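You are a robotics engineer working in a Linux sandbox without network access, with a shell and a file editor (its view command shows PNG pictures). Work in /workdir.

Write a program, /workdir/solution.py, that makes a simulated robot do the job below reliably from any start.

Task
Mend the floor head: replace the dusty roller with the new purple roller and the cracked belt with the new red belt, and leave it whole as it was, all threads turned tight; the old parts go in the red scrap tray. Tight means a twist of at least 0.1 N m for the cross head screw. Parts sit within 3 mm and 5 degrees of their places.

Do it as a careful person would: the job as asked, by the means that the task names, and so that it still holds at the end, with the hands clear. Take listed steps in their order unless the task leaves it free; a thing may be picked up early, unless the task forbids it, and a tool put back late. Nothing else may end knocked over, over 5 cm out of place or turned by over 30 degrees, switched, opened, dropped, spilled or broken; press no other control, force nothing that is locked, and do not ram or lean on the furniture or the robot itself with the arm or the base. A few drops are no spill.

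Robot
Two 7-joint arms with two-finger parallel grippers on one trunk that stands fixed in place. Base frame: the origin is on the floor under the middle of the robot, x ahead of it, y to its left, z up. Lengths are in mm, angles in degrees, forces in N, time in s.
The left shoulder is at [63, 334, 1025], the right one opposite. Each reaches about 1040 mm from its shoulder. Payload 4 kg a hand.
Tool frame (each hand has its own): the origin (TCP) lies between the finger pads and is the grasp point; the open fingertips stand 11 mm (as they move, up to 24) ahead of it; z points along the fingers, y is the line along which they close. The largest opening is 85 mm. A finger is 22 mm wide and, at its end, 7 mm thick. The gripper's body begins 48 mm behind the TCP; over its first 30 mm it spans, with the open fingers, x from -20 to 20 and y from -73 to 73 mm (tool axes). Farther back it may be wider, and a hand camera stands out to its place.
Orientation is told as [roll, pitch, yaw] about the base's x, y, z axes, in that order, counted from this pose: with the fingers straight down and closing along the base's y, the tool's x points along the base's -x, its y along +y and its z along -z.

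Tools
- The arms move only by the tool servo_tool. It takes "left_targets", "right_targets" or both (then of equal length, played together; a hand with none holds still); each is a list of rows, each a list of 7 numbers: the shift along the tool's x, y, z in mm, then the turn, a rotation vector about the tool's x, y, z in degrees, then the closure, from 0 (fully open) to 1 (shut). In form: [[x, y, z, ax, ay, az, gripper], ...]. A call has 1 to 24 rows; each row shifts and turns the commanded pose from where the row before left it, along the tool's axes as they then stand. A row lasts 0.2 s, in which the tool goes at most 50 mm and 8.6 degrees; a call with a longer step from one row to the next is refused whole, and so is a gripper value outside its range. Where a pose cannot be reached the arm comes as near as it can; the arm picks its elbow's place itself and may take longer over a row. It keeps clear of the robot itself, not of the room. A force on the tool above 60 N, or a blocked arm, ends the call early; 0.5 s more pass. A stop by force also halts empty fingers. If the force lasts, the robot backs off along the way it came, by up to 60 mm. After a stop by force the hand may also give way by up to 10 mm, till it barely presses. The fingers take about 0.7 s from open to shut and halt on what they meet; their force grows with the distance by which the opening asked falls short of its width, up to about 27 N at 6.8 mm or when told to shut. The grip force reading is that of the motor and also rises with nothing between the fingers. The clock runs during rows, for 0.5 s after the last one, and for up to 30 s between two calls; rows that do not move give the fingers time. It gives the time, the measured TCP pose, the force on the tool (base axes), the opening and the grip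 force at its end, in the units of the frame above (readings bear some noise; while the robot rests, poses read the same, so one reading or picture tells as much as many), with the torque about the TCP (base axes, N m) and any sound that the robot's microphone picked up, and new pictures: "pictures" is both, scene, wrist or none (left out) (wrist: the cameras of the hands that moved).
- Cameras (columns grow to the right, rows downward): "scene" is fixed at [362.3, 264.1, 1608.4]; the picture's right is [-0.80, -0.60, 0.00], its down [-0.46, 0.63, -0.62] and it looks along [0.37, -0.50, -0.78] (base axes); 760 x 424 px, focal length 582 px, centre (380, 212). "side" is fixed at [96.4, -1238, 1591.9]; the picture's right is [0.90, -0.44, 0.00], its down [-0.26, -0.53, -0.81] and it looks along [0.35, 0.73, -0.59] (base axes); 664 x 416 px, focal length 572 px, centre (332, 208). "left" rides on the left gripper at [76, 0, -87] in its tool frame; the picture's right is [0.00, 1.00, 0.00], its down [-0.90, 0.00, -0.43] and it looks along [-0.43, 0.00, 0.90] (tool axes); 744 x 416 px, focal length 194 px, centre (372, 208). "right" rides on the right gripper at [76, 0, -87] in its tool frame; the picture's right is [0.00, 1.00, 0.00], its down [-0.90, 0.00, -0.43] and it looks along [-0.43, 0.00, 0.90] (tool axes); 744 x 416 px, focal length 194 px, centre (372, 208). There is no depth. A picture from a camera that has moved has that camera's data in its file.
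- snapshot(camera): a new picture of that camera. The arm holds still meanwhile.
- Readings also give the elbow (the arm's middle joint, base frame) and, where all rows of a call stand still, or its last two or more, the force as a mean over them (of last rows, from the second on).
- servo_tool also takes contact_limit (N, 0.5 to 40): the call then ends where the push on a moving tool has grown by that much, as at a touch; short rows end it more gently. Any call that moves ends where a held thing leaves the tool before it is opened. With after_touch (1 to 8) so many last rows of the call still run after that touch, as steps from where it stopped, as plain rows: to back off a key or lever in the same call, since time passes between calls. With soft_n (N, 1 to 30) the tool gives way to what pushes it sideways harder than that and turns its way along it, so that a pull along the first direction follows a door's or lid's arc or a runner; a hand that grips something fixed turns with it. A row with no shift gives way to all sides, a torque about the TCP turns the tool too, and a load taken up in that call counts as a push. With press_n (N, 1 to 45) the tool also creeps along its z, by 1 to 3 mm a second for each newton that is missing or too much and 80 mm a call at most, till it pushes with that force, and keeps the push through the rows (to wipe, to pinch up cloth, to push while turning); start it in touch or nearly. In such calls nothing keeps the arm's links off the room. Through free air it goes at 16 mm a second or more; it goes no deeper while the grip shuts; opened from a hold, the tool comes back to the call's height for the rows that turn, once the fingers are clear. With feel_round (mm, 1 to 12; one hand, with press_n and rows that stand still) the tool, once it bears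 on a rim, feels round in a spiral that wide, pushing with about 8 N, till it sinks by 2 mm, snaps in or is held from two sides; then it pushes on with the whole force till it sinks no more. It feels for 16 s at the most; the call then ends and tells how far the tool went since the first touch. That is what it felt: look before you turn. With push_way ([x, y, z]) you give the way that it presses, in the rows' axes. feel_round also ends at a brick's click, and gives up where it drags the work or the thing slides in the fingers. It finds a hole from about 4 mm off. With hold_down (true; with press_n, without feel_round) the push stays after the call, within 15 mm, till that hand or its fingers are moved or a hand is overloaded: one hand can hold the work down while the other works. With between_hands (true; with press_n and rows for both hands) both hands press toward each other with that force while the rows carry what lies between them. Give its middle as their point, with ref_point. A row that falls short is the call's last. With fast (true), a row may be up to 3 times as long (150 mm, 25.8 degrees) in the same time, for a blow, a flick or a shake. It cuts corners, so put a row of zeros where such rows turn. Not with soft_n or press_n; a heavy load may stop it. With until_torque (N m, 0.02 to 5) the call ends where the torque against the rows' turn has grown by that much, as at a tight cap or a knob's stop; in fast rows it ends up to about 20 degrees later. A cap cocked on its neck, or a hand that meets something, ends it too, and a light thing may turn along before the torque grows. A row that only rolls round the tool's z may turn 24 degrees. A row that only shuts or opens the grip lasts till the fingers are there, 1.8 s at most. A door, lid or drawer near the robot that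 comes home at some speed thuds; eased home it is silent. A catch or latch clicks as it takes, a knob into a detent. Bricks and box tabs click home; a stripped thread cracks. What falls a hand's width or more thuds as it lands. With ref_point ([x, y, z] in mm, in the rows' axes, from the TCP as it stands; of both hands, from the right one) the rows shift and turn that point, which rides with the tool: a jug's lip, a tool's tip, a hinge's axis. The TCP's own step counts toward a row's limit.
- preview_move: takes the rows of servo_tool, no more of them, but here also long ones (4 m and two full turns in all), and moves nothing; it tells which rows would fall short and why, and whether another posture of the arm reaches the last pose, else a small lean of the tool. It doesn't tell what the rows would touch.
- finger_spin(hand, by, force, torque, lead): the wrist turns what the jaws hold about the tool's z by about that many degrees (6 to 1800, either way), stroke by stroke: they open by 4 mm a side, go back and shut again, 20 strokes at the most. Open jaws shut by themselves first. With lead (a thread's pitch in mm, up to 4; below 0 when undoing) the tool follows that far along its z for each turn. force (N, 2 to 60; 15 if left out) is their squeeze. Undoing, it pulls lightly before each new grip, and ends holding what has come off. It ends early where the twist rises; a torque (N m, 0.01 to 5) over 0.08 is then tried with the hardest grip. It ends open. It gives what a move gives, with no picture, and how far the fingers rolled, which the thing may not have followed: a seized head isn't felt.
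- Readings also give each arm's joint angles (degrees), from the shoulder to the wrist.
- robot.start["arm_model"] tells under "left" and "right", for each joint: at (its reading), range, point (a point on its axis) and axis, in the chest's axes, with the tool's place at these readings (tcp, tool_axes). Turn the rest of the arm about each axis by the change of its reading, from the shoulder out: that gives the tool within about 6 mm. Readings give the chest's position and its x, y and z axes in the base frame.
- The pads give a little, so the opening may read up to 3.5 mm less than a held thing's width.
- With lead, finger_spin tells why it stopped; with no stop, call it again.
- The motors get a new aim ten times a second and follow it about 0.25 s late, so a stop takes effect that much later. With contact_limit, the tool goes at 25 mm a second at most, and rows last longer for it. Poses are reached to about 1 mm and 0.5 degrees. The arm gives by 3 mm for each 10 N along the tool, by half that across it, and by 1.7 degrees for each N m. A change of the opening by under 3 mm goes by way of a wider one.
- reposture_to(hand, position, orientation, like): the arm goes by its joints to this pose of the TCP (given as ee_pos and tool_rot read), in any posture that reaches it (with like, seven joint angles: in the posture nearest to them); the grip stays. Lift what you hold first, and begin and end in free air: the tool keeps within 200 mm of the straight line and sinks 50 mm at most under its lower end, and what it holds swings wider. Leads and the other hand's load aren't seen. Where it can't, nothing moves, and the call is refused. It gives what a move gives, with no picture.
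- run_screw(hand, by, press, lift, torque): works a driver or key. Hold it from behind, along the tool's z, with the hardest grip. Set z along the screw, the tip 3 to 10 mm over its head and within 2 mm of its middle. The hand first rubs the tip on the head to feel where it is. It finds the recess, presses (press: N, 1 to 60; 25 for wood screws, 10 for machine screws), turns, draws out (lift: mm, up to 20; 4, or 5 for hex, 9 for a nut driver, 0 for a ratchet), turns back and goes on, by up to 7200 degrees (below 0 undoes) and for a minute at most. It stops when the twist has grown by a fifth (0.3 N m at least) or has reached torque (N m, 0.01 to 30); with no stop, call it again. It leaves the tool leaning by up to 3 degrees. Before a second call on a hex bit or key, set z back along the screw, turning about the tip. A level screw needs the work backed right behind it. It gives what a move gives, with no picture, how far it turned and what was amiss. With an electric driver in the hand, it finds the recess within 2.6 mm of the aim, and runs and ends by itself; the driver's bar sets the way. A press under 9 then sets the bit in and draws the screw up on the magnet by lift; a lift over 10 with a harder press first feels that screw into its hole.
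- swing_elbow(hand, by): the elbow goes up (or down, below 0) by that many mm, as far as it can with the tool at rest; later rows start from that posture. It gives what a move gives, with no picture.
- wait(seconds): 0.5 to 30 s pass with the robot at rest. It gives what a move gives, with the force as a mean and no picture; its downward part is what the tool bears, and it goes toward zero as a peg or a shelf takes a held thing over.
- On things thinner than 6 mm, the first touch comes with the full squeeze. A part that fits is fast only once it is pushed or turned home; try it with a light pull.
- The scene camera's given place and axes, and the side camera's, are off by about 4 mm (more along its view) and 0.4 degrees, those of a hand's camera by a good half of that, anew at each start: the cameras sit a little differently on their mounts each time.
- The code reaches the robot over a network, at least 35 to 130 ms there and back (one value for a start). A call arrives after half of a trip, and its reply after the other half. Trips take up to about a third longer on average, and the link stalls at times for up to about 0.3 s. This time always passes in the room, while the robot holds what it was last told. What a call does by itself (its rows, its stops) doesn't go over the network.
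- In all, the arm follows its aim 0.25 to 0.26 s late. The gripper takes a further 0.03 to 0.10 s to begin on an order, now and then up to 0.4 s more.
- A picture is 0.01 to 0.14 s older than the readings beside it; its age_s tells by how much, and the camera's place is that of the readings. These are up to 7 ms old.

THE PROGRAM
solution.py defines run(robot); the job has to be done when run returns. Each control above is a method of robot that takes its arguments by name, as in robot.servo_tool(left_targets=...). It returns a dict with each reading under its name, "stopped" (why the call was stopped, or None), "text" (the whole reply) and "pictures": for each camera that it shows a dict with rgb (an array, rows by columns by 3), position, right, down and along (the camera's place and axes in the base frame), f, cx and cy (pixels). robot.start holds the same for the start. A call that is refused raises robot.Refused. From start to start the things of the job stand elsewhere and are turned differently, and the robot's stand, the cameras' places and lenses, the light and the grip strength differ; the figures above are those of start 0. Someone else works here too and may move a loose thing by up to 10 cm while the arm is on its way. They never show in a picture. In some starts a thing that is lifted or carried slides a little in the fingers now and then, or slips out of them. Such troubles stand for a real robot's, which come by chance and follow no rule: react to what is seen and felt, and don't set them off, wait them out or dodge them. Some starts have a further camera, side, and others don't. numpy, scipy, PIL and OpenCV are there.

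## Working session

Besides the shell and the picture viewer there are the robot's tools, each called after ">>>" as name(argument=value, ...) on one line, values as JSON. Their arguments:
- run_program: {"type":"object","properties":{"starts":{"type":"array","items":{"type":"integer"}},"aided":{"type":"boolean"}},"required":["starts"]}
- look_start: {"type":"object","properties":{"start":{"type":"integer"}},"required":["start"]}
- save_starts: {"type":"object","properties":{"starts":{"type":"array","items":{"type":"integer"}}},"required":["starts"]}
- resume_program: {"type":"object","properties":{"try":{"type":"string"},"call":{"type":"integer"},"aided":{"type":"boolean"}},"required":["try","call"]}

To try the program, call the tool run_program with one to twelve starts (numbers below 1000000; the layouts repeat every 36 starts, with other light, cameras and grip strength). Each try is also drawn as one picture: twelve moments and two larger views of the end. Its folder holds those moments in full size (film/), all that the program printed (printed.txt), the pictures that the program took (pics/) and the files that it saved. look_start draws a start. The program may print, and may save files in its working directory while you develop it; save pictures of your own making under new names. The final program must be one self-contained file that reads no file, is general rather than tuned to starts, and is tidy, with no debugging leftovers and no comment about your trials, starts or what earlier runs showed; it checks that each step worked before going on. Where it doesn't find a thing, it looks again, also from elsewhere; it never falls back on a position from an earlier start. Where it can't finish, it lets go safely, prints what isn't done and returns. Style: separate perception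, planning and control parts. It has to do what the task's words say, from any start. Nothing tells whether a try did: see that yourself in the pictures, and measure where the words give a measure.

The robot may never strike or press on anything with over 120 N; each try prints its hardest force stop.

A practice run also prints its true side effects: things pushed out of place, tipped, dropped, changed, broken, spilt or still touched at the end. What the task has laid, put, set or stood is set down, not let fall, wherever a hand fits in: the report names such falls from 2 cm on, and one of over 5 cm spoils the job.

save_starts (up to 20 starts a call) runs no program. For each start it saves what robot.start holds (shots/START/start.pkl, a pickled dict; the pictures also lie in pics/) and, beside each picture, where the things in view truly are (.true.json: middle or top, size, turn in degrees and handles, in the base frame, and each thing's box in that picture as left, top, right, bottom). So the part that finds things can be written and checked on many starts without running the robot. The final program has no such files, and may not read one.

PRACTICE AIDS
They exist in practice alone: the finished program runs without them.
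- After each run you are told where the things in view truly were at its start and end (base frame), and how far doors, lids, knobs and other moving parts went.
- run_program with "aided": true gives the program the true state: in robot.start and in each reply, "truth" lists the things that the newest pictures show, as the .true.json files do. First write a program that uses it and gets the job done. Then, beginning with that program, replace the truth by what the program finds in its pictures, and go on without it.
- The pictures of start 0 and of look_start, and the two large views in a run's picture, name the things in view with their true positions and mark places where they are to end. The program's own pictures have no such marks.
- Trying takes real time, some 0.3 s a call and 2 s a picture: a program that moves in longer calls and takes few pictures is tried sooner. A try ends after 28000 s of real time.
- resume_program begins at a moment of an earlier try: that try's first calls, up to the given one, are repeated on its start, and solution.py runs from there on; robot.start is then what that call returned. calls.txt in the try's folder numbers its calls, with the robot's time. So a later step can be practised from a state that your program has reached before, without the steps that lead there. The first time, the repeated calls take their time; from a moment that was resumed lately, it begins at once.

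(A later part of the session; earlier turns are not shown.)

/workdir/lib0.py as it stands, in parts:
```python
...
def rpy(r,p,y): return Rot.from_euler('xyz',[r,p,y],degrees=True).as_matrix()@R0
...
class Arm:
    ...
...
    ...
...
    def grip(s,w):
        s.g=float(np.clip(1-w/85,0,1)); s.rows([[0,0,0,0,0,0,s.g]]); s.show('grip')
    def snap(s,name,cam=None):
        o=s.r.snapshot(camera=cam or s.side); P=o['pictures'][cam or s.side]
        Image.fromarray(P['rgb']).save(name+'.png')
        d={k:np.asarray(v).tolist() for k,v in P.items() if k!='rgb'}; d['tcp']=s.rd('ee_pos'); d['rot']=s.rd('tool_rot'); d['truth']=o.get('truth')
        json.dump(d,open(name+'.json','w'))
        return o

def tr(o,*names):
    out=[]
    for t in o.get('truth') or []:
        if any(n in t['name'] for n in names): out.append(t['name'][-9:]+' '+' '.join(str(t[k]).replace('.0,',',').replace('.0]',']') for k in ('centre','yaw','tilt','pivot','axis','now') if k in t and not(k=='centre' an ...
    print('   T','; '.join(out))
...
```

```bash
cd /workdir; ls; cat lib0.py; cat x.py; cat rect.py mont.py last.sh; ls runs
```

```text
last.sh
lib0.py
mont.py
pics
rect.py
runs
shots
solution.py
start0
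truth_tab.py
x.py
import numpy as np, json, pickle
from scipy.spatial.transform import Rotation as Rot
from PIL import Image
R0=np.diag([-1.,1.,-1.])
def rpy(r,p,y): return Rot.from_euler('xyz',[r,p,y],degrees=True).as_matrix()@R0
def to_rpy(R): return Rot.from_matrix(R@R0).as_euler('xyz',degrees=True)
class Arm:
    def __init__(s,robot,side):
        s.r=robot; s.side=side; s.last=robot.start; s.g=0.0 if robot.start[side+'_gripper_width']>83 else 1-robot.start[side+'_gripper_width']/85
        if robot.start[side+'_finger_force']>12: s.g=1.0
        s.cp=s.p; s.cR=s.R
    def rd(s,k): return s.last[s.side+'_'+k]
    @property
    def p(s): return np.array(s.rd('ee_pos'),float)
    @property
    def R(s): return rpy(*s.rd('tool_rot'))
    def show(s,tag=''):
        L=s.last
        extra=[l for l in L['text'].split('\n') if not l.startswith(('left_','right_','chest','t:','right joints allow','stops so','left joints allow'))]
        print(tag,s.side[0],'t',L['t'],s.rd('ee_pos'),s.rd('tool_rot'),'F',s.rd('contact_force'),'M',s.rd('moment'),'w',s.rd('gripper_width'),s.rd('finger_force'),'|',' / '.join(extra).replace("the force on the tool changed by as much as was asked; the commanded pose now lies on the row's line, as far along as the tool got",'touch')[:700])
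    def rows(s,rows,**k):
        s.last=s.r.servo_tool(**{s.side+'_targets':[[float(v) for v in r] for r in rows]},**k); return s.last
    def move(s,p=None,R=None,g=None,step=45,astep=8,tag='',settle=2,**k):
        p0,Ra=s.cp,s.cR
        p=p0 if p is None else np.array(p,float); R=Ra if R is None else R
        if g is not None: s.g=g
        rv=Rot.from_matrix(Ra.T@R).as_rotvec()
        n=max(1,int(np.ceil(max(np.linalg.norm(p-p0)/step,np.degrees(np.linalg.norm(rv))/astep))))
        rows=[]
        for i in range(n):
            Ri=Ra@Rot.from_rotvec(rv*i/n).as_matrix()
            rows.append([*(Ri.T@(p-p0)/n),*np.degrees(rv/n),s.g])
        if settle: rows+=[[0,0,0,0,0,0,s.g]]*settle; n=len(rows)
        for i in range(0,n,24):
            s.rows(rows[i:i+24],**k)
            if s.last['stopped']: break
        if s.last['stopped']:
            u=p-p0; L=np.linalg.norm(u)
            s.cp=p0+u*((s.p-p0)@u)/L**2 if L>0 and 'line' in s.last['text'] else s.p; s.cR=R if np.linalg.norm(rv)<.01 else s.R
        elif 'out of reach' in s.last['text']: s.show('SHORT'); raise SystemExit
        else: s.cp,s.cR=p,R
        if tag or s.last['stopped'] or 'reach' in s.last['text'] or 'sound' in s.last['text'] or 'heard' in s.last['text']: s.show(tag or 'mv')
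        return s.last
    def rel(s,d,**k): return s.move(s.cp+np.array(d,float),**k)
    def grip(s,w):
        s.g=float(np.clip(1-w/85,0,1)); s.rows([[0,0,0,0,0,0,s.g]]); s.show('grip')
    def snap(s,name,cam=None):
        o=s.r.snapshot(camera=cam or s.side); P=o['pictures'][cam or s.side]
        Image.fromarray(P['rgb']).save(name+'.png')
        d={k:np.asarray(v).tolist() for k,v in P.items() if k!='rgb'}; d['tcp']=s.rd('ee_pos'); d['rot']=s.rd('tool_rot'); d['truth']=o.get('truth')
        json.dump(d,open(name+'.json','w'))
        return o

def tr(o,*names):
    out=[]
    for t in o.get('truth') or []:
        if any(n in t['name'] for n in names): out.append(t['name'][-9:]+' '+' '.join(str(t[k]).replace('.0,',',').replace('.0]',']') for k in ('centre','yaw','tilt','pivot','axis','now') if k in t and not(k=='centre' and 'pivot' in t)))
    print('   T','; '.join(out))
SCREWS=[(693,-354),(741,-340),(741,-205),(693,-188)]
RD=rpy(0,-55,0)
def dpos(x,y,ztip): return np.array([x,y,ztip+136.])-RD[:,2]*6
def still(A,n): return [[0,0,0,0,0,0,A.g]]*n
def press(A,f,n,way=(0,0,-1.),**k):
    d=A.cR.T@np.array(way,float); return A.rows(still(A,n),press_n=f,push_way=list(map(float,d)),**k)
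def sync(A): A.cp=A.p; 
def tipto(A,p,R=None,ahead=24,**k):
    R=A.cR if R is None else R
    return A.move(np.array(p,float)-R[:,2]*ahead,R,**k)
Z=rpy(0,0,0); Q=rpy(0,0,90); H=rpy(0,0,180); W=rpy(0,0,270)
def rx(a): return Rot.from_euler('x',a,degrees=True).as_matrix()
def ry(a): return Rot.from_euler('y',a,degrees=True).as_matrix()
def rz(a): return Rot.from_euler('z',a,degrees=True).as_matrix()
def run(robot):
    A=Arm(robot,'right'); B=Arm(robot,'left'); A.cR=H; off=np.array([8.1,-.2,18.7]); A.cp=np.array([684.1,-133.2,777.6])
    for pit,dx,dz in ((2.5,2,0),(2.5,0,2.5),(2.5,-2,-2),(1,1,1),(4,1,1),(0,0,1)):
        A.move(np.array([676+dx,-136,760+dz])+ry(pit)@off,ry(pit)@H)
        press(A,4,3,(0,-1,0),feel_round=4,pictures='wrist'); A.show(str((pit,dx,dz))); tr(A.last,'red belt')
        A.cp=A.p
        A.move([A.cp[0],-135+off[1],A.cp[2]],step=2); A.cp=A.p; A.cR=A.R
import numpy as np, cv2, json
from PIL import Image
def load(n):
    d=json.load(open(n+'.json')); d['rgb']=np.array(Image.open(n+'.png').convert('RGB')); return d
def proj(d,P):
    Q=np.asarray(P,float)-np.array(d['position']); z=Q@np.array(d['along'])
    return np.stack([d['cx']+d['f']*(Q@np.array(d['right']))/z,d['cy']+d['f']*(Q@np.array(d['down']))/z],-1)
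def rect(d,o,u,v,ur,vr,sc=4,grid=10,lab=20):
    U,V=np.meshgrid(np.arange(ur[0],ur[1],1/sc),np.arange(vr[0],vr[1],1/sc))
    P=np.array(o,float)+U[...,None]*np.array(u,float)+V[...,None]*np.array(v,float)
    px=(proj(d,P)-.5).astype(np.float32)
    im=cv2.remap(d['rgb'],px[...,0],px[...,1],cv2.INTER_CUBIC)
    if grid:
        ov=im.copy()
        for a in range(int(np.ceil(ur[0]/grid))*grid,int(ur[1]),grid):
            x=int((a-ur[0])*sc); cv2.line(ov,(x,0),(x,im.shape[0]),(0,255,0),1)
        for a in range(int(np.ceil(vr[0]/grid))*grid,int(vr[1]),grid):
            x=int((a-vr[0])*sc); cv2.line(ov,(0,x),(im.shape[1],x),(0,255,0),1)
        im=cv2.addWeighted(im,.75,ov,.25,0)
        for a in range(int(np.ceil(ur[0]/lab))*lab,int(ur[1]),lab): cv2.putText(im,str(a),(int((a-ur[0])*sc)+1,12),0,.4,(255,255,0),1)
        for a in range(int(np.ceil(vr[0]/lab))*lab,int(vr[1]),lab): cv2.putText(im,str(a),(1,int((a-vr[0])*sc)-1),0,.4,(255,255,0),1)
    return im
def gam(d,g=.5):
    d=dict(d); d['rgb']=(255*(d['rgb']/255.)**g).astype(np.uint8); return d
def save(ims,cols,name='m'):
    w=max(i.shape[1] for i in ims);h=max(i.shape[0] for i in ims)
    W=Image.new('RGB',(w*cols,h*((len(ims)+cols-1)//cols)))
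    for i,im in enumerate(ims): W.paste(Image.fromarray(im),(w*(i%cols),h*(i//cols)))
    W.save('/workdir/pics/'+name+'.png')
import sys
from PIL import Image
# usage: mont.py out cols scale files[:x0,y0,x1,y1]
out,cols,sc=sys.argv[1],int(sys.argv[2]),float(sys.argv[3])
ims=[]
for f in sys.argv[4:]:
    f,*c=f.split(':'); im=Image.open(f).convert('RGB')
    if c: im=im.crop(tuple(map(int,c[0].split(','))))
    ims.append(im.resize((int(im.width*sc),int(im.height*sc)),Image.LANCZOS))
w=max(i.width for i in ims);h=max(i.height for i in ims)
W=Image.new('RGB',(w*cols,h*((len(ims)+cols-1)//cols)))
for i,im in enumerate(ims): W.paste(im,(w*(i%cols),h*(i//cols)))
W.save('/workdir/pics/'+out+'.png')
cd /workdir/$(cd /workdir; ls -d runs/* | tail -1); head -c -2400 printed.txt; echo; tail -1 calls.txt; [ -n "$1" ] && python3 /workdir/mont.py m "$@"
003_start26
004_start26
005_start26
006_start26
007_start26
008_start26
009_start26
010_start26
011_start26
012_start26
013_start26
014_start26
015_start26
016_start26
017_start26
018_start26
```

View /workdir/start0/pics/000_scene.png

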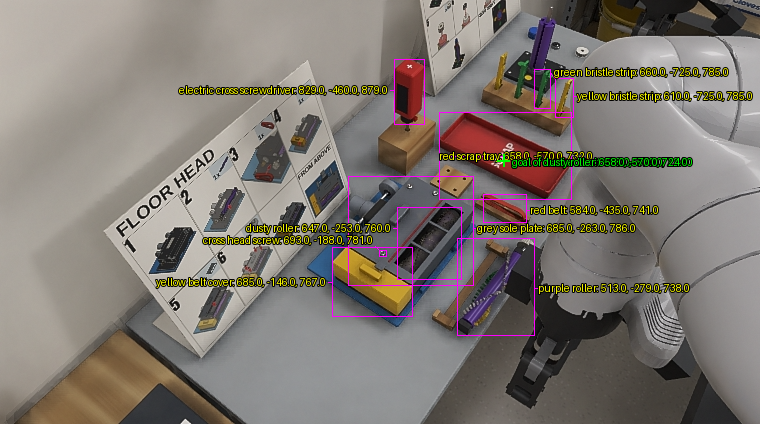

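```bash
cd /workdir; ls runs/003_start26 runs/010_start26 runs/017_start26 runs/018_start26 runs/018_start26/pics; python3 mont.py m 2 1 runs/003_start26/a0.png runs/003_start26/a1.png runs/003_start26/a2.png runs/003_start26/a3.png runs/003_start26/a4.png runs/003_start26/a5.png; cat shots/26/pics/000_scene.true.json | head -c 5000
```

```text
runs/003_start26:
a0.json
a0.png
a1.json
a1.png
a10.json
a10.png
a11.json
a11.png
a2.json
a2.png
a3.json
a3.png
a4.json
a4.png
a5.json
a5.png
a6.json
a6.png
a7.json
a7.png
a8.json
a8.png
a9.json
a9.png
board.json
board.png
board2.json
board2.png
calls.txt
film
film.png
pics
printed.txt
s1.json
s1.png
s2.json
s2.png
solution.py

runs/010_start26:
a0.json
a0.png
a1.json
a1.png
a2.json
a2.png
a3.json
a3.png
a4.json
a4.png
a5.json
a5.png
a6.json
a6.png
a7.json
a7.png
b0.json
b0.png
c0.json
c0.png
c1.json
c1.png
c2.json
c2.png
c3.json
c3.png
calls.txt
film
film.png
pics
printed.txt
solution.py
t0.json
t0.png

runs/017_start26:
b1.json
b1.png
calls.txt
film
film.png
pics
printed.txt
solution.py

runs/018_start26:
calls.txt
film
film.png
pics
printed.txt
solution.py

runs/018_start26/pics:
194_right.json
194_right.png
198_right.json
198_right.png
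201_right.json
201_right.png
205_right.json
205_right.png
208_right.json
208_right.png
212_right.json
212_right.png
{"time_s": 0.0, "things": [{"name": "purple roller", "centre": [552.0, -248.0, 743.0], "size": [220.0, 37.0, 37.0], "yaw": -90.0, "tilt": 0, "foot_top_z": [724.0, 761.0], "box": [343, 191, 389, 264]}, {"name": "red belt", "centre": [584.0, -435.0, 741.0], "size": [9.0, 88.0, 31.0], "yaw": -90.0, "tilt": 2, "foot_top_z": [723.0, 758.0], "box": [393, 272, 437, 294]}, {"name": "yellow belt cover", "centre": [685.0, -146.0, 767.0], "size": [42.0, 136.0, 55.0], "yaw": -90.0, "tilt": 0, "foot_top_z": [740.0, 795.0], "box": [372, 160, 430, 196]}, {"name": "grey sole plate", "centre": [685.0, -263.0, 786.0], "size": [210.0, 136.0, 22.0], "yaw": -90.0, "tilt": 0, "foot_top_z": [775.0, 797.0], "box": [379, 169, 475, 241]}, {"name": "dusty roller", "centre": [647.0, -253.0, 760.0], "size": [220.0, 37.0, 37.0], "yaw": -90.0, "tilt": 0, "foot_top_z": [742.0, 779.0], "box": [388, 184, 428, 232]}, {"name": "scrap", "top": [658.0, -570.0, 724.0], "size": [104.0, 249.0], "yaw": -90.0}, {"name": "electric cross screwdriver", "centre": [829.0, -460.0, 879.0], "size": [42.0, 42.0, 134.0], "yaw": -90.0, "tilt": 0, "foot_top_z": [812.0, 946.0], "box": [526, 169, 570, 234]}, {"name": "red scrap tray", "centre": [658.0, -570.0, 732.0], "size": [110.0, 255.0, 24.0], "yaw": -90.0, "tilt": 0, "foot_top_z": [720.0, 744.0], "box": [409, 282, 564, 382]}, {"name": "yellow bristle strip", "centre": [610.0, -725.0, 785.0], "size": [23.0, 9.0, 119.0], "yaw": -90.0, "tilt": 0, "foot_top_z": [726.0, 845.0], "box": [510, 375, 537, 422]}]}
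```

View /workdir/pics/m.png

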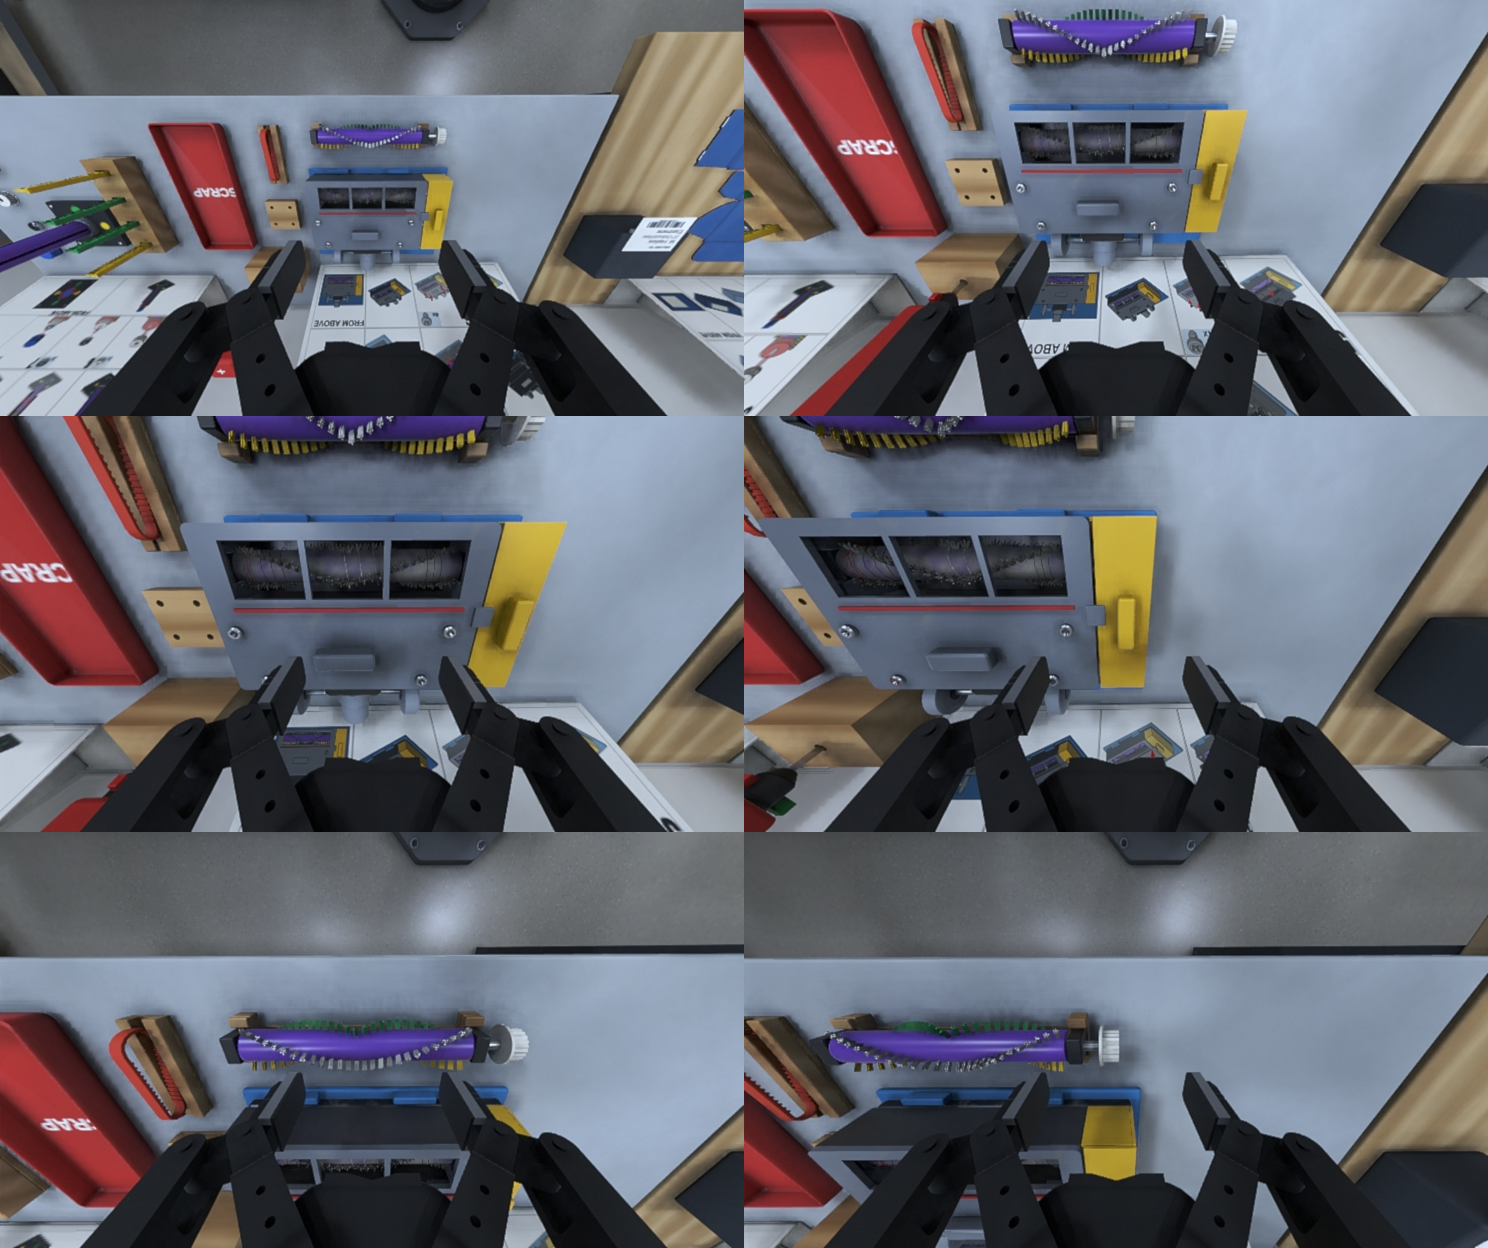

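```bash
cd /workdir; sed -n 140,156p runs/018_start26/calls.txt | cut -c1-220; head -c 1500 runs/018_start26/printed.txt; for r in 009 010 011 012; do echo == $r; sed -n '/^def run/,$p' runs/${r}_start26/solution.py; done
```

```text
140 245.4 s servo_tool
141 245.4 s snapshot
142 249.0 s servo_tool
143 250.3 s servo_tool
144 254.3 s servo_tool
145 255.4 s servo_tool
146 256.4 s servo_tool
147 256.4 s snapshot
148 259.3 s servo_tool
149 261.9 s servo_tool
150 264.4 s servo_tool
151 265.6 s servo_tool
152 272.5 s servo_tool
153 275.0 s servo_tool
154 276.2 s servo_tool
155 282.6 s servo_tool
156 285.2 s servo_tool
(2.5, 2, 0) r t 272.5 [684.0, -149.6, 778.0] [-0.2, -2.0, 179.8] F [0.3, 0.9, 0.1] M [0.01, -0.01, -0.03] w 9.1 21.8 | the right tool went since the first touch: [-3.2, -9.9, 0.1] / stopped in row 3 (right hand): it sank and bears again, or is held from two sides; the commanded pose is now the measured one
   T red belt [676, -149, 760] -90.0 1
(2.5, 0, 2.5) r t 282.6 [685.5, -149.5, 779.2] [-1.1, -2.6, 178.6] F [-1.9, 0.9, -0.1] M [0.02, 0.02, 0.0] w 9.1 22.3 | the right tool went since the first touch: [0.7, -10.3, -2.0] / stopped in row 3 (right hand): it sank and bears again, or is held from two sides; the commanded pose is now the measured one
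   T red belt [677, -148, 761] -92.0 6
(2.5, -2, -2) r t 301.9 [685.5, -144.5, 779.3] [-1.1, -3.1, 178.6] F [-1.5, 1.1, -0.3] M [0.0, 0.0, -0.05] w 9.1 21.6 | the right tool went since the first touch: [2.9, -5.6, 3.2] / stopped in row 3 (right hand): it sank and bears again, or is held from two sides; the commanded pose is now the measured one
   T red belt [677, -143, 762] -92.0 6
(1, 1, 1) r t 311.6 [685.4, -149.6, 779.0] [-0.8, -3.2, 179.4] F [-0.8, 1.1, -0.9] M [0.01, -0.01, -0.04] w 9.1 21.1 | the right tool went since the first touch: [0.0, -8.6, -0.9] / stopped in row 3 (right hand): it sank and bears again, or is held from two sides; the commanded pose is now the measured one
   T red belt [677, -147, 761] -92.0 11
(4, 1, 1) r t 321.9 [685.3, -148.9, 779.4] [-0.6, -4.2, 179.8] F [-0.1, 0.5, -0.9] M [0.01, 0.0, -0.04] w 9.1== 009
def run(robot):
    A=Arm(robot,'right'); B=Arm(robot,'left')
    A.move([700,-460,950],RD)
    A.move(dpos(829,-460,726)-RD[:,2]*60); A.snap('a0')
    A.move(dpos(829,-460,726),step=20,tag='at'); A.grip(0); A.snap('a1')
    A.move(dpos(829,-460,815),step=15,tag='up'); tr(A.snap('a2'),'shaft')
    for i,(x,y) in enumerate(SCREWS):
        A.move(dpos(x,y,810),step=25)
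        A.move(dpos(x,y,794),tag='over'); tr(A.snap('s%d'%i),'shaft')
        A.rel([0,0,-14],step=2,contact_limit=2,settle=0)
        press(A,10,24); A.show('p')
        press(A,10,5); A.show('p')
        A.rel([0,0,20],step=5); A.cp[2]=A.p[2]
    tr(A.snap('a3'),'head screw','shaft')
    A.move(dpos(829,-460,815),step=25); A.move(dpos(829,-460,797),step=25);tr(A.snap('a4'),'shaft')
    A.move(dpos(829,-460,720),step=5,contact_limit=4,settle=0,tag='in')
    A.grip(85); A.rel(-RD[:,2]*70); tr(A.snap('a5'),'driver')
    A.move([717,-272,880],rpy(0,0,90),tag='x'); tr(A.snap('a6'),'screw')
    A.move([717,-272,830],rpy(0,0,90),tag='x'); A.snap('a7')
== 010
def run(robot):
    A=Arm(robot,'right'); B=Arm(robot,'left')
    A.move([620,-60,980],rpy(0,0,60),tag='x'); A.snap('t0')
    A.move([717,-271,860],rpy(0,0,90),g=1-32/85)
    A.move([717,-271,809],step=10,tag='x'); A.grip(0); A.snap('a0')
    A.rel([0,0,12],step=2,tag='up'); A.rel([0,0,30],step=10,tag='up'); tr(A.snap('a1'),'head screw','plate')
    A.move([600,0,850],rpy(0,0,180),step=25,tag='x')
    A.move([600,0,765],step=15,tag='x'); 
    A.rel([0,0,-30],step=2,contact_limit=3,settle=0); A.grip(35); A.rel([0,0,80]);  tr(A.snap('a2'),'head screw','plate')
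    A.move([700,-260,900],rpy(0,0,90)); A.snap('a3')
    A.move([700,-260,860],rpy(0,0,0)); A.snap('a4')
    A.move([685,-145,850],rpy(0,0,0),g=1-28/85,tag='x'); A.snap('a5')
    A.move([685,-145,807],step=10,tag='x'); A.grip(0)
    A.rel([0,0,12],step=2,tag='up'); A.rel([0,0,50],step=5,tag='up'); tr(A.snap('a6'),'cover')
    B.last=A.last; B.move([560,-120,830],rpy(0,-60,0),tag='l'); B.snap('b0');B.move([400,100,1000],rpy(0,-30,0),tag='l'); A.last=B.last
    A.move([500,-380,870],tag='x'); A.move([500,-380,795],tag='x')
    A.rel([0,0,-30],step=2,contact_limit=3,settle=0); A.grip(35); A.rel([0,0,80]);  tr(A.snap('a7'),'cover')
    A.move([700,-150,830],rpy(0,0,0),g=0); o=A.snap('c0'); print([t for t in o['truth'] if 'belt' in t['name'] or 'hous' in t['name']or 'head' in t['name']])
    A.move([700,-120,830],rpy(0,0,90)); A.move([690,-140,830],rpy(0,0,180)); A.snap('c1')
    A.move([680,-170,830],rpy(0,0,270),tag='x'); A.snap('c2')
    A.move([660,-170,815],rpy(0,-25,270),tag='x'); o=A.snap('c3'); print([t['name'] for t in o['truth']])
== 011
def run(robot):
    A=Arm(robot,'right'); B=Arm(robot,'left')
    A.cp=np.array([685,-145,869.]); A.cR=rpy(0,0,0); Z=rpy(0,0,0); Q=rpy(0,0,90)
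    B.move([380,250,1050]); A.last=B.last
    A.move([680,-100,870],Z)
    A.move([600,75,870],Z,tag='x'); A.move([600,75,795],step=20)
    A.rel([0,0,-30],step=2,contact_limit=3,settle=0); A.grip(35); A.rel([0,0,80]);  tr(A.snap('a7'),'cover')
    A.move([681,-149,830],Z,g=1-15/85); A.move([681,-149,805],Z,tag='x'); A.snap('a0')
    A.move([681,-149,775],step=3,contact_limit=3,settle=0,tag='dn'); A.move([681,-149,783]); A.grip(0)
    for i in range(4): A.rel([0,4,0],step=1,tag='pull')
    tr(A.snap('a1'),'cracked'); A.rel([0,0,70],step=10); tr(A.snap('a2'),'cracked')
    A.move([600,-540,850]); A.move([600,-540,775],step=15); A.rel([0,0,-30],step=2,contact_limit=2,settle=0); A.grip(30); A.rel([0,0,90]); tr(A.snap('a3'),'cracked')
    A.move([647,-268,850],Q,g=1-35/85); A.move([647,-268,810],Q,tag='x'); A.snap('a4')
    A.move([647,-268,772],step=3,contact_limit=4,settle=0,tag='dn'); A.grip(0); tr(A.snap('a5'),'dusty')
    for i in range(3): A.rel([0,0,10],step=2,tag='up')
    A.rel([0,0,50],step=10); tr(A.snap('a6'),'dusty')
    A.move([660,-590,860],Z); A.move([645,-590,775],step=15); A.rel([0,0,-30],step=2,contact_limit=2,settle=0); A.grip(40); A.rel([0,0,90]); tr(A.snap('a8'),'dusty')
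    A.move([552,-263,850],Q,g=1-50/85); A.move([552,-263,762],Q,step=15,tag='x'); A.grip(0); tr(A.snap('a9'),'purple')
    A.rel([0,0,90],step=10); tr(A.snap('a10'),'purple')
== 012
def run(robot):
    A=Arm(robot,'right'); B=Arm(robot,'left')
    A.cp=np.array([685,-145,869.]); A.cR=rpy(0,0,0); Z=rpy(0,0,0); Q=rpy(0,0,90); H=rpy(0,0,180)
    B.move([380,250,1050]); A.last=B.last
    A.move([685,-145,870],rpy(0,0,50)); 
    A.move([540,-420,870],Q); A.move([515,-430,795],step=20)
    A.rel([0,0,-30],step=2,contact_limit=3,settle=0); A.grip(35); A.rel([0,0,80]);  tr(A.snap('a7'),'cover')
    A.move([681,-149,830],H,g=1-15/85); A.move([681,-149,805],tag='x'); A.snap('a0')
    A.move([681,-149,770],step=3,contact_limit=3,settle=0,tag='dn'); A.move([681,-149,783]); A.grip(0)
    for i in range(4): A.rel([0,4,0],step=1,tag='pull')
    tr(A.snap('a1'),'cracked'); A.rel([0,0,70],step=10); tr(A.snap('a2'),'cracked')
    A.move([640,-340,850],Q); A.move([600,-540,850],Z); A.move([600,-540,775],step=15); A.rel([0,0,-30],step=2,contact_limit=2,settle=0); A.grip(30); A.rel([0,0,90]); tr(A.snap('a3'),'cracked')
    A.move([647,-268,850],Q,g=1-39/85); A.move([647,-268,810],Q,tag='x'); A.snap('a4')
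    for i in range(4): A.rel([0,0,-8],step=2,soft_n=1,tag='dn')
    A.grip(0); tr(A.snap('a5'),'dusty')
    for i in range(3): A.rel([0,0,10],step=2,tag='up')
    A.rel([0,0,50],step=10); tr(A.snap('a6'),'dusty')
```

```bash
cd /workdir; python3 mont.py m 2 1 runs/010_start26/t0.png runs/010_start26/a2.png runs/010_start26/a4.png runs/010_start26/a6.png runs/010_start26/c0.png runs/010_start26/c2.png
```

```text
(no output)
```

View /workdir/pics/m.png

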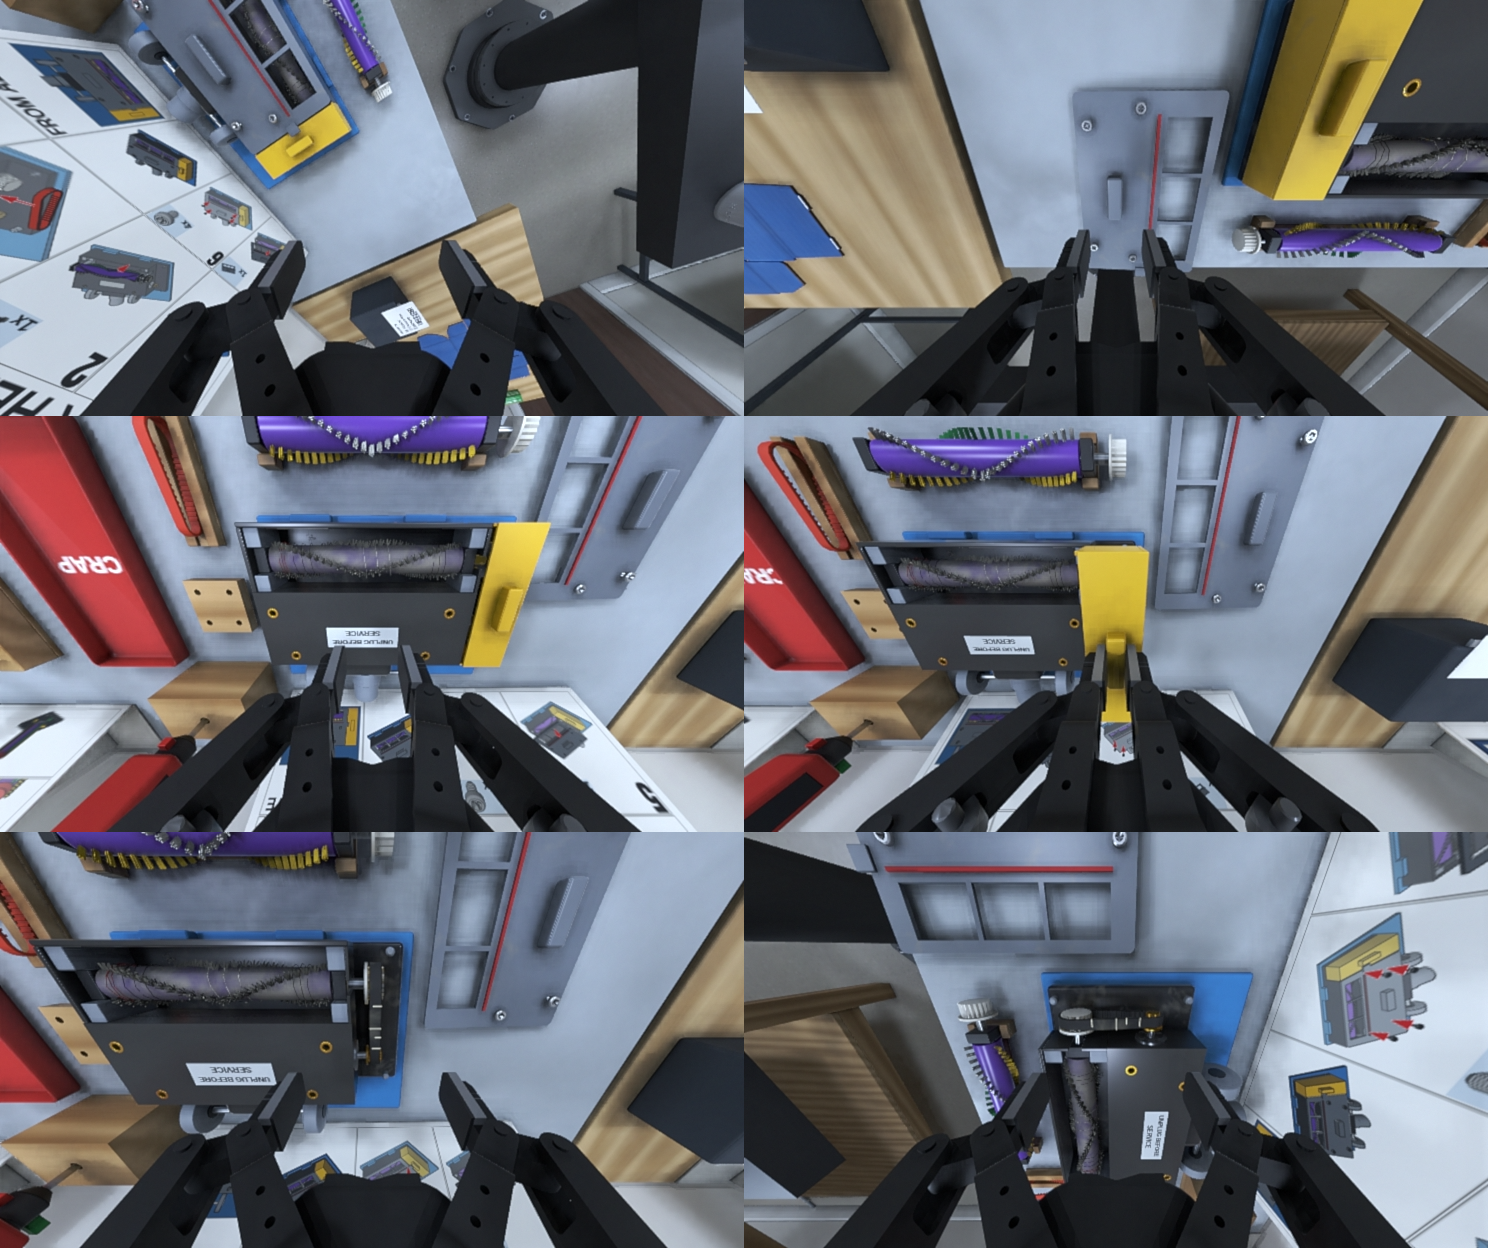

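```bash
cd /workdir; cat > x.py <<'E'
def tget(o,n): return [t for t in o['truth'] if n in t['name']]
def run(robot):
    A=Arm(robot,'right'); B=Arm(robot,'left')
    A.rel([0,2,0],g=1-13.5/85,settle=4,tag='open'); A.rel([0,0,50],step=5,tag='up'); o=A.snap('a0'); tr(o,'red belt','purple')
    A.move([640,-340,870],Q,g=1-28/85); A.move([519,-430,850],Q); o=A.snap('a1'); tr(o,'cover'); print(tget(o,'cover'))
    A.move([515,-430,788],Q,step=15,tag='at'); A.grip(0); A.rel([0,0,80],step=15); o=A.snap('a2'); tr(o,'cover')
    A.move([640,-300,880],rpy(0,0,45)); A.move([685,-145,870],Z,tag='over'); o=A.snap('a3'); tr(o,'cover')
    A.move([685,-145,800],step=5,contact_limit=3,settle=0,tag='dn'); o=A.snap('a4'); tr(o,'cover')
E
cat lib0.py x.py > solution.py
```

```text
(no output)
```

>>> resume_program(try="018_start26", call=152, aided=true)

```text
start 26: the program ran to its end; ended at 295 s after 15 calls; force stops 0; side effects: fh cover is still touched; picture: runs/019_start26/film.png
truly, at the start (base frame, mm): purple roller middle [552.0, -248.0, 743.0], turned -90.0 degrees; red belt middle [584.0, -435.0, 741.0], turned -90.0 degrees; yellow belt cover middle [685.0, -146.0, 767.0], turned -90.0 degrees; grey sole plate middle [685.0, -263.0, 786.0], turned -90.0 degrees; dusty roller middle [647.0, -253.0, 760.0], turned -90.0 degrees; scrap top [658.0, -570.0, 724.0], turned -90.0 degrees; electric cross screwdriver middle [829.0, -460.0, 879.0], turned -90.0 degrees; red scrap tray middle [658.0, -570.0, 732.0], turned -90.0 degrees; yellow bristle strip middle [610.0, -725.0, 785.0], turned -90.0 degrees
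truly, at the end (base frame, mm): purple roller middle [647.0, -253.0, 760.0], turned -90.0 degrees; red belt middle [676.0, -148.0, 760.0], turned -90.0 degrees; yellow belt cover middle [684.0, -148.0, 807.0], turned -90.0 degrees; grey sole plate middle [591.0, -31.0, 730.0], turned 0.0 degrees; cross head screw middle [516.0, -23.0, 726.0], turned -90.0 degrees; cross head screw middle [682.0, -24.0, 727.0], turned 0.0 degrees; cross head screw middle [533.0, 24.0, 726.0], turned 34.0 degrees; cross head screw middle [668.0, 25.0, 726.0], turned -150.0 degrees; dusty roller middle [659.0, -605.0, 742.0], turned -180.0 degrees; cracked belt middle [615.0, -562.0, 728.0], turned -94.0 degrees; scrap top [658.0, -571.0, 724.0], turned -90.0 degrees; leaflet middle [897.0, -170.0, 868.0], turned -89.0 degrees; address label middle [713.0, 250.0, 795.0], turned -90.0 degrees; blue mailer right inner wall middle [560.0, 381.0, 721.0], turned to 0.0 degrees (shut 90.0, open 0.0); way bar (green end pushed in: it drives in; red: o middle [833.0, -461.0, 828.0], slid to -5.0 (shut -5.0, open 5.0); electric cross screwdriver middle [829.0, -462.0, 879.0], turned -90.0 degrees
truly, parts that move: blue mailer right inner wall turns from 90 (shut) to 0 (open) degrees: 0 at the start, 0 to 0 on the way, 0 at the end; blue mailer right wall top turns from 90 (shut) to 0 (open) degrees: 0 at the start, 0 to 0 on the way, 0 at the end; electric cross screwdriver shaft turns from 0 (shut) to 360 (open) degrees: 9805.6 at the start, 9805.6 to 9805.6 on the way, 9805.6 at the end; way bar (green end pushed in: it drives in; red: o slides from -5 (shut) to 5 (open) mm: -5 at the start, -5 to -5 on the way, -5 at the end
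open r t 274.0 [683.6, -147.0, 778.0] [-0.2, -2.0, 179.8] F [-2.0, 1.1, -0.1] M [0.02, 0.03, -0.02] w 13.3 0.1 | 
up r t 277.0 [683.7, -147.8, 828.5] [-0.2, -2.0, 179.8] F [-0.1, -0.1, -1.1] M [0.01, -0.03, 0.0] w 13.9 0.2 | 
   T le roller [647, -253, 760] -90.0 0; red belt [676, -148, 760] -90.0 0
   T elt cover [519, -430, 747] 0.0 0
[{'name': 'yellow belt cover', 'centre': [519.0, -430.0, 747.0], 'size': [42.0, 136.0, 55.0], 'yaw': 0.0, 'tilt': 0, 'foot_top_z': [720.0, 775.0]}]
at r t 284.5 [515.0, -429.3, 788.1] [0.0, 0.0, 90.1] F [0.8, 0.4, -0.1] M [0.03, -0.02, 0.02] w 27.3 0.2 | 
grip r t 285.6 [515.1, -429.3, 788.2] [0.0, 0.0, 90.1] F [-0.1, -0.6, 0.3] M [-0.02, 0.0, -0.02] w 12.1 21.5 | 
   T elt cover [517, -431, 828] 0.0 0
over r t 292.6 [684.5, -144.5, 870.0] [0.0, 0.0, 0.3] F [-1.0, -0.4, -0.8] M [0.0, 0.0, -0.03] w 12.1 21.8 | 
   T elt cover [684, -147, 830] -90.0 0
dn r t 294.6 [684.5, -145.0, 848.2] [0.0, 0.1, 0.3] F [0.3, -0.1, -0.5] M [-0.02, 0.02, -0.05] w 12.1 21.9 | stopped in row 6 (right hand): touch
   T elt cover [684, -148, 807] -90.0 0
```

```bash
cd /workdir; cat > x.py <<'E'
def tget(o,n): return [t for t in o['truth'] if n in t['name']]
def run(robot):
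    A=Arm(robot,'right'); B=Arm(robot,'left'); A.cR=Z; A.cp=np.array([685,-145,848.2])
    A.rel([0,0,5])
    A.move([685.5,-139,850]); A.move([685.5,-139,825],step=5,contact_limit=3,tag='pre')
    for dx,dy in ((0,4),(0,2),(0,1),(0,0),(1,0),(2,0),(3,0),(-1,0),(-2,0),(-3,0),(0,-1)):
        A.move([685.5+dx,-143+dy,825])
        A.move([685.5+dx,-143+dy,800],step=2,contact_limit=3,settle=0,tag=str((dx,dy)),pictures='wrist'); tr(A.last,'cover')
        A.move([685.5+dx,-143+dy,825],step=5)
E
cat lib0.py x.py > solution.py; tail -2 runs/019_start26/calls.txt
```

```text
166 294.6 s servo_tool
167 294.6 s snapshot
```

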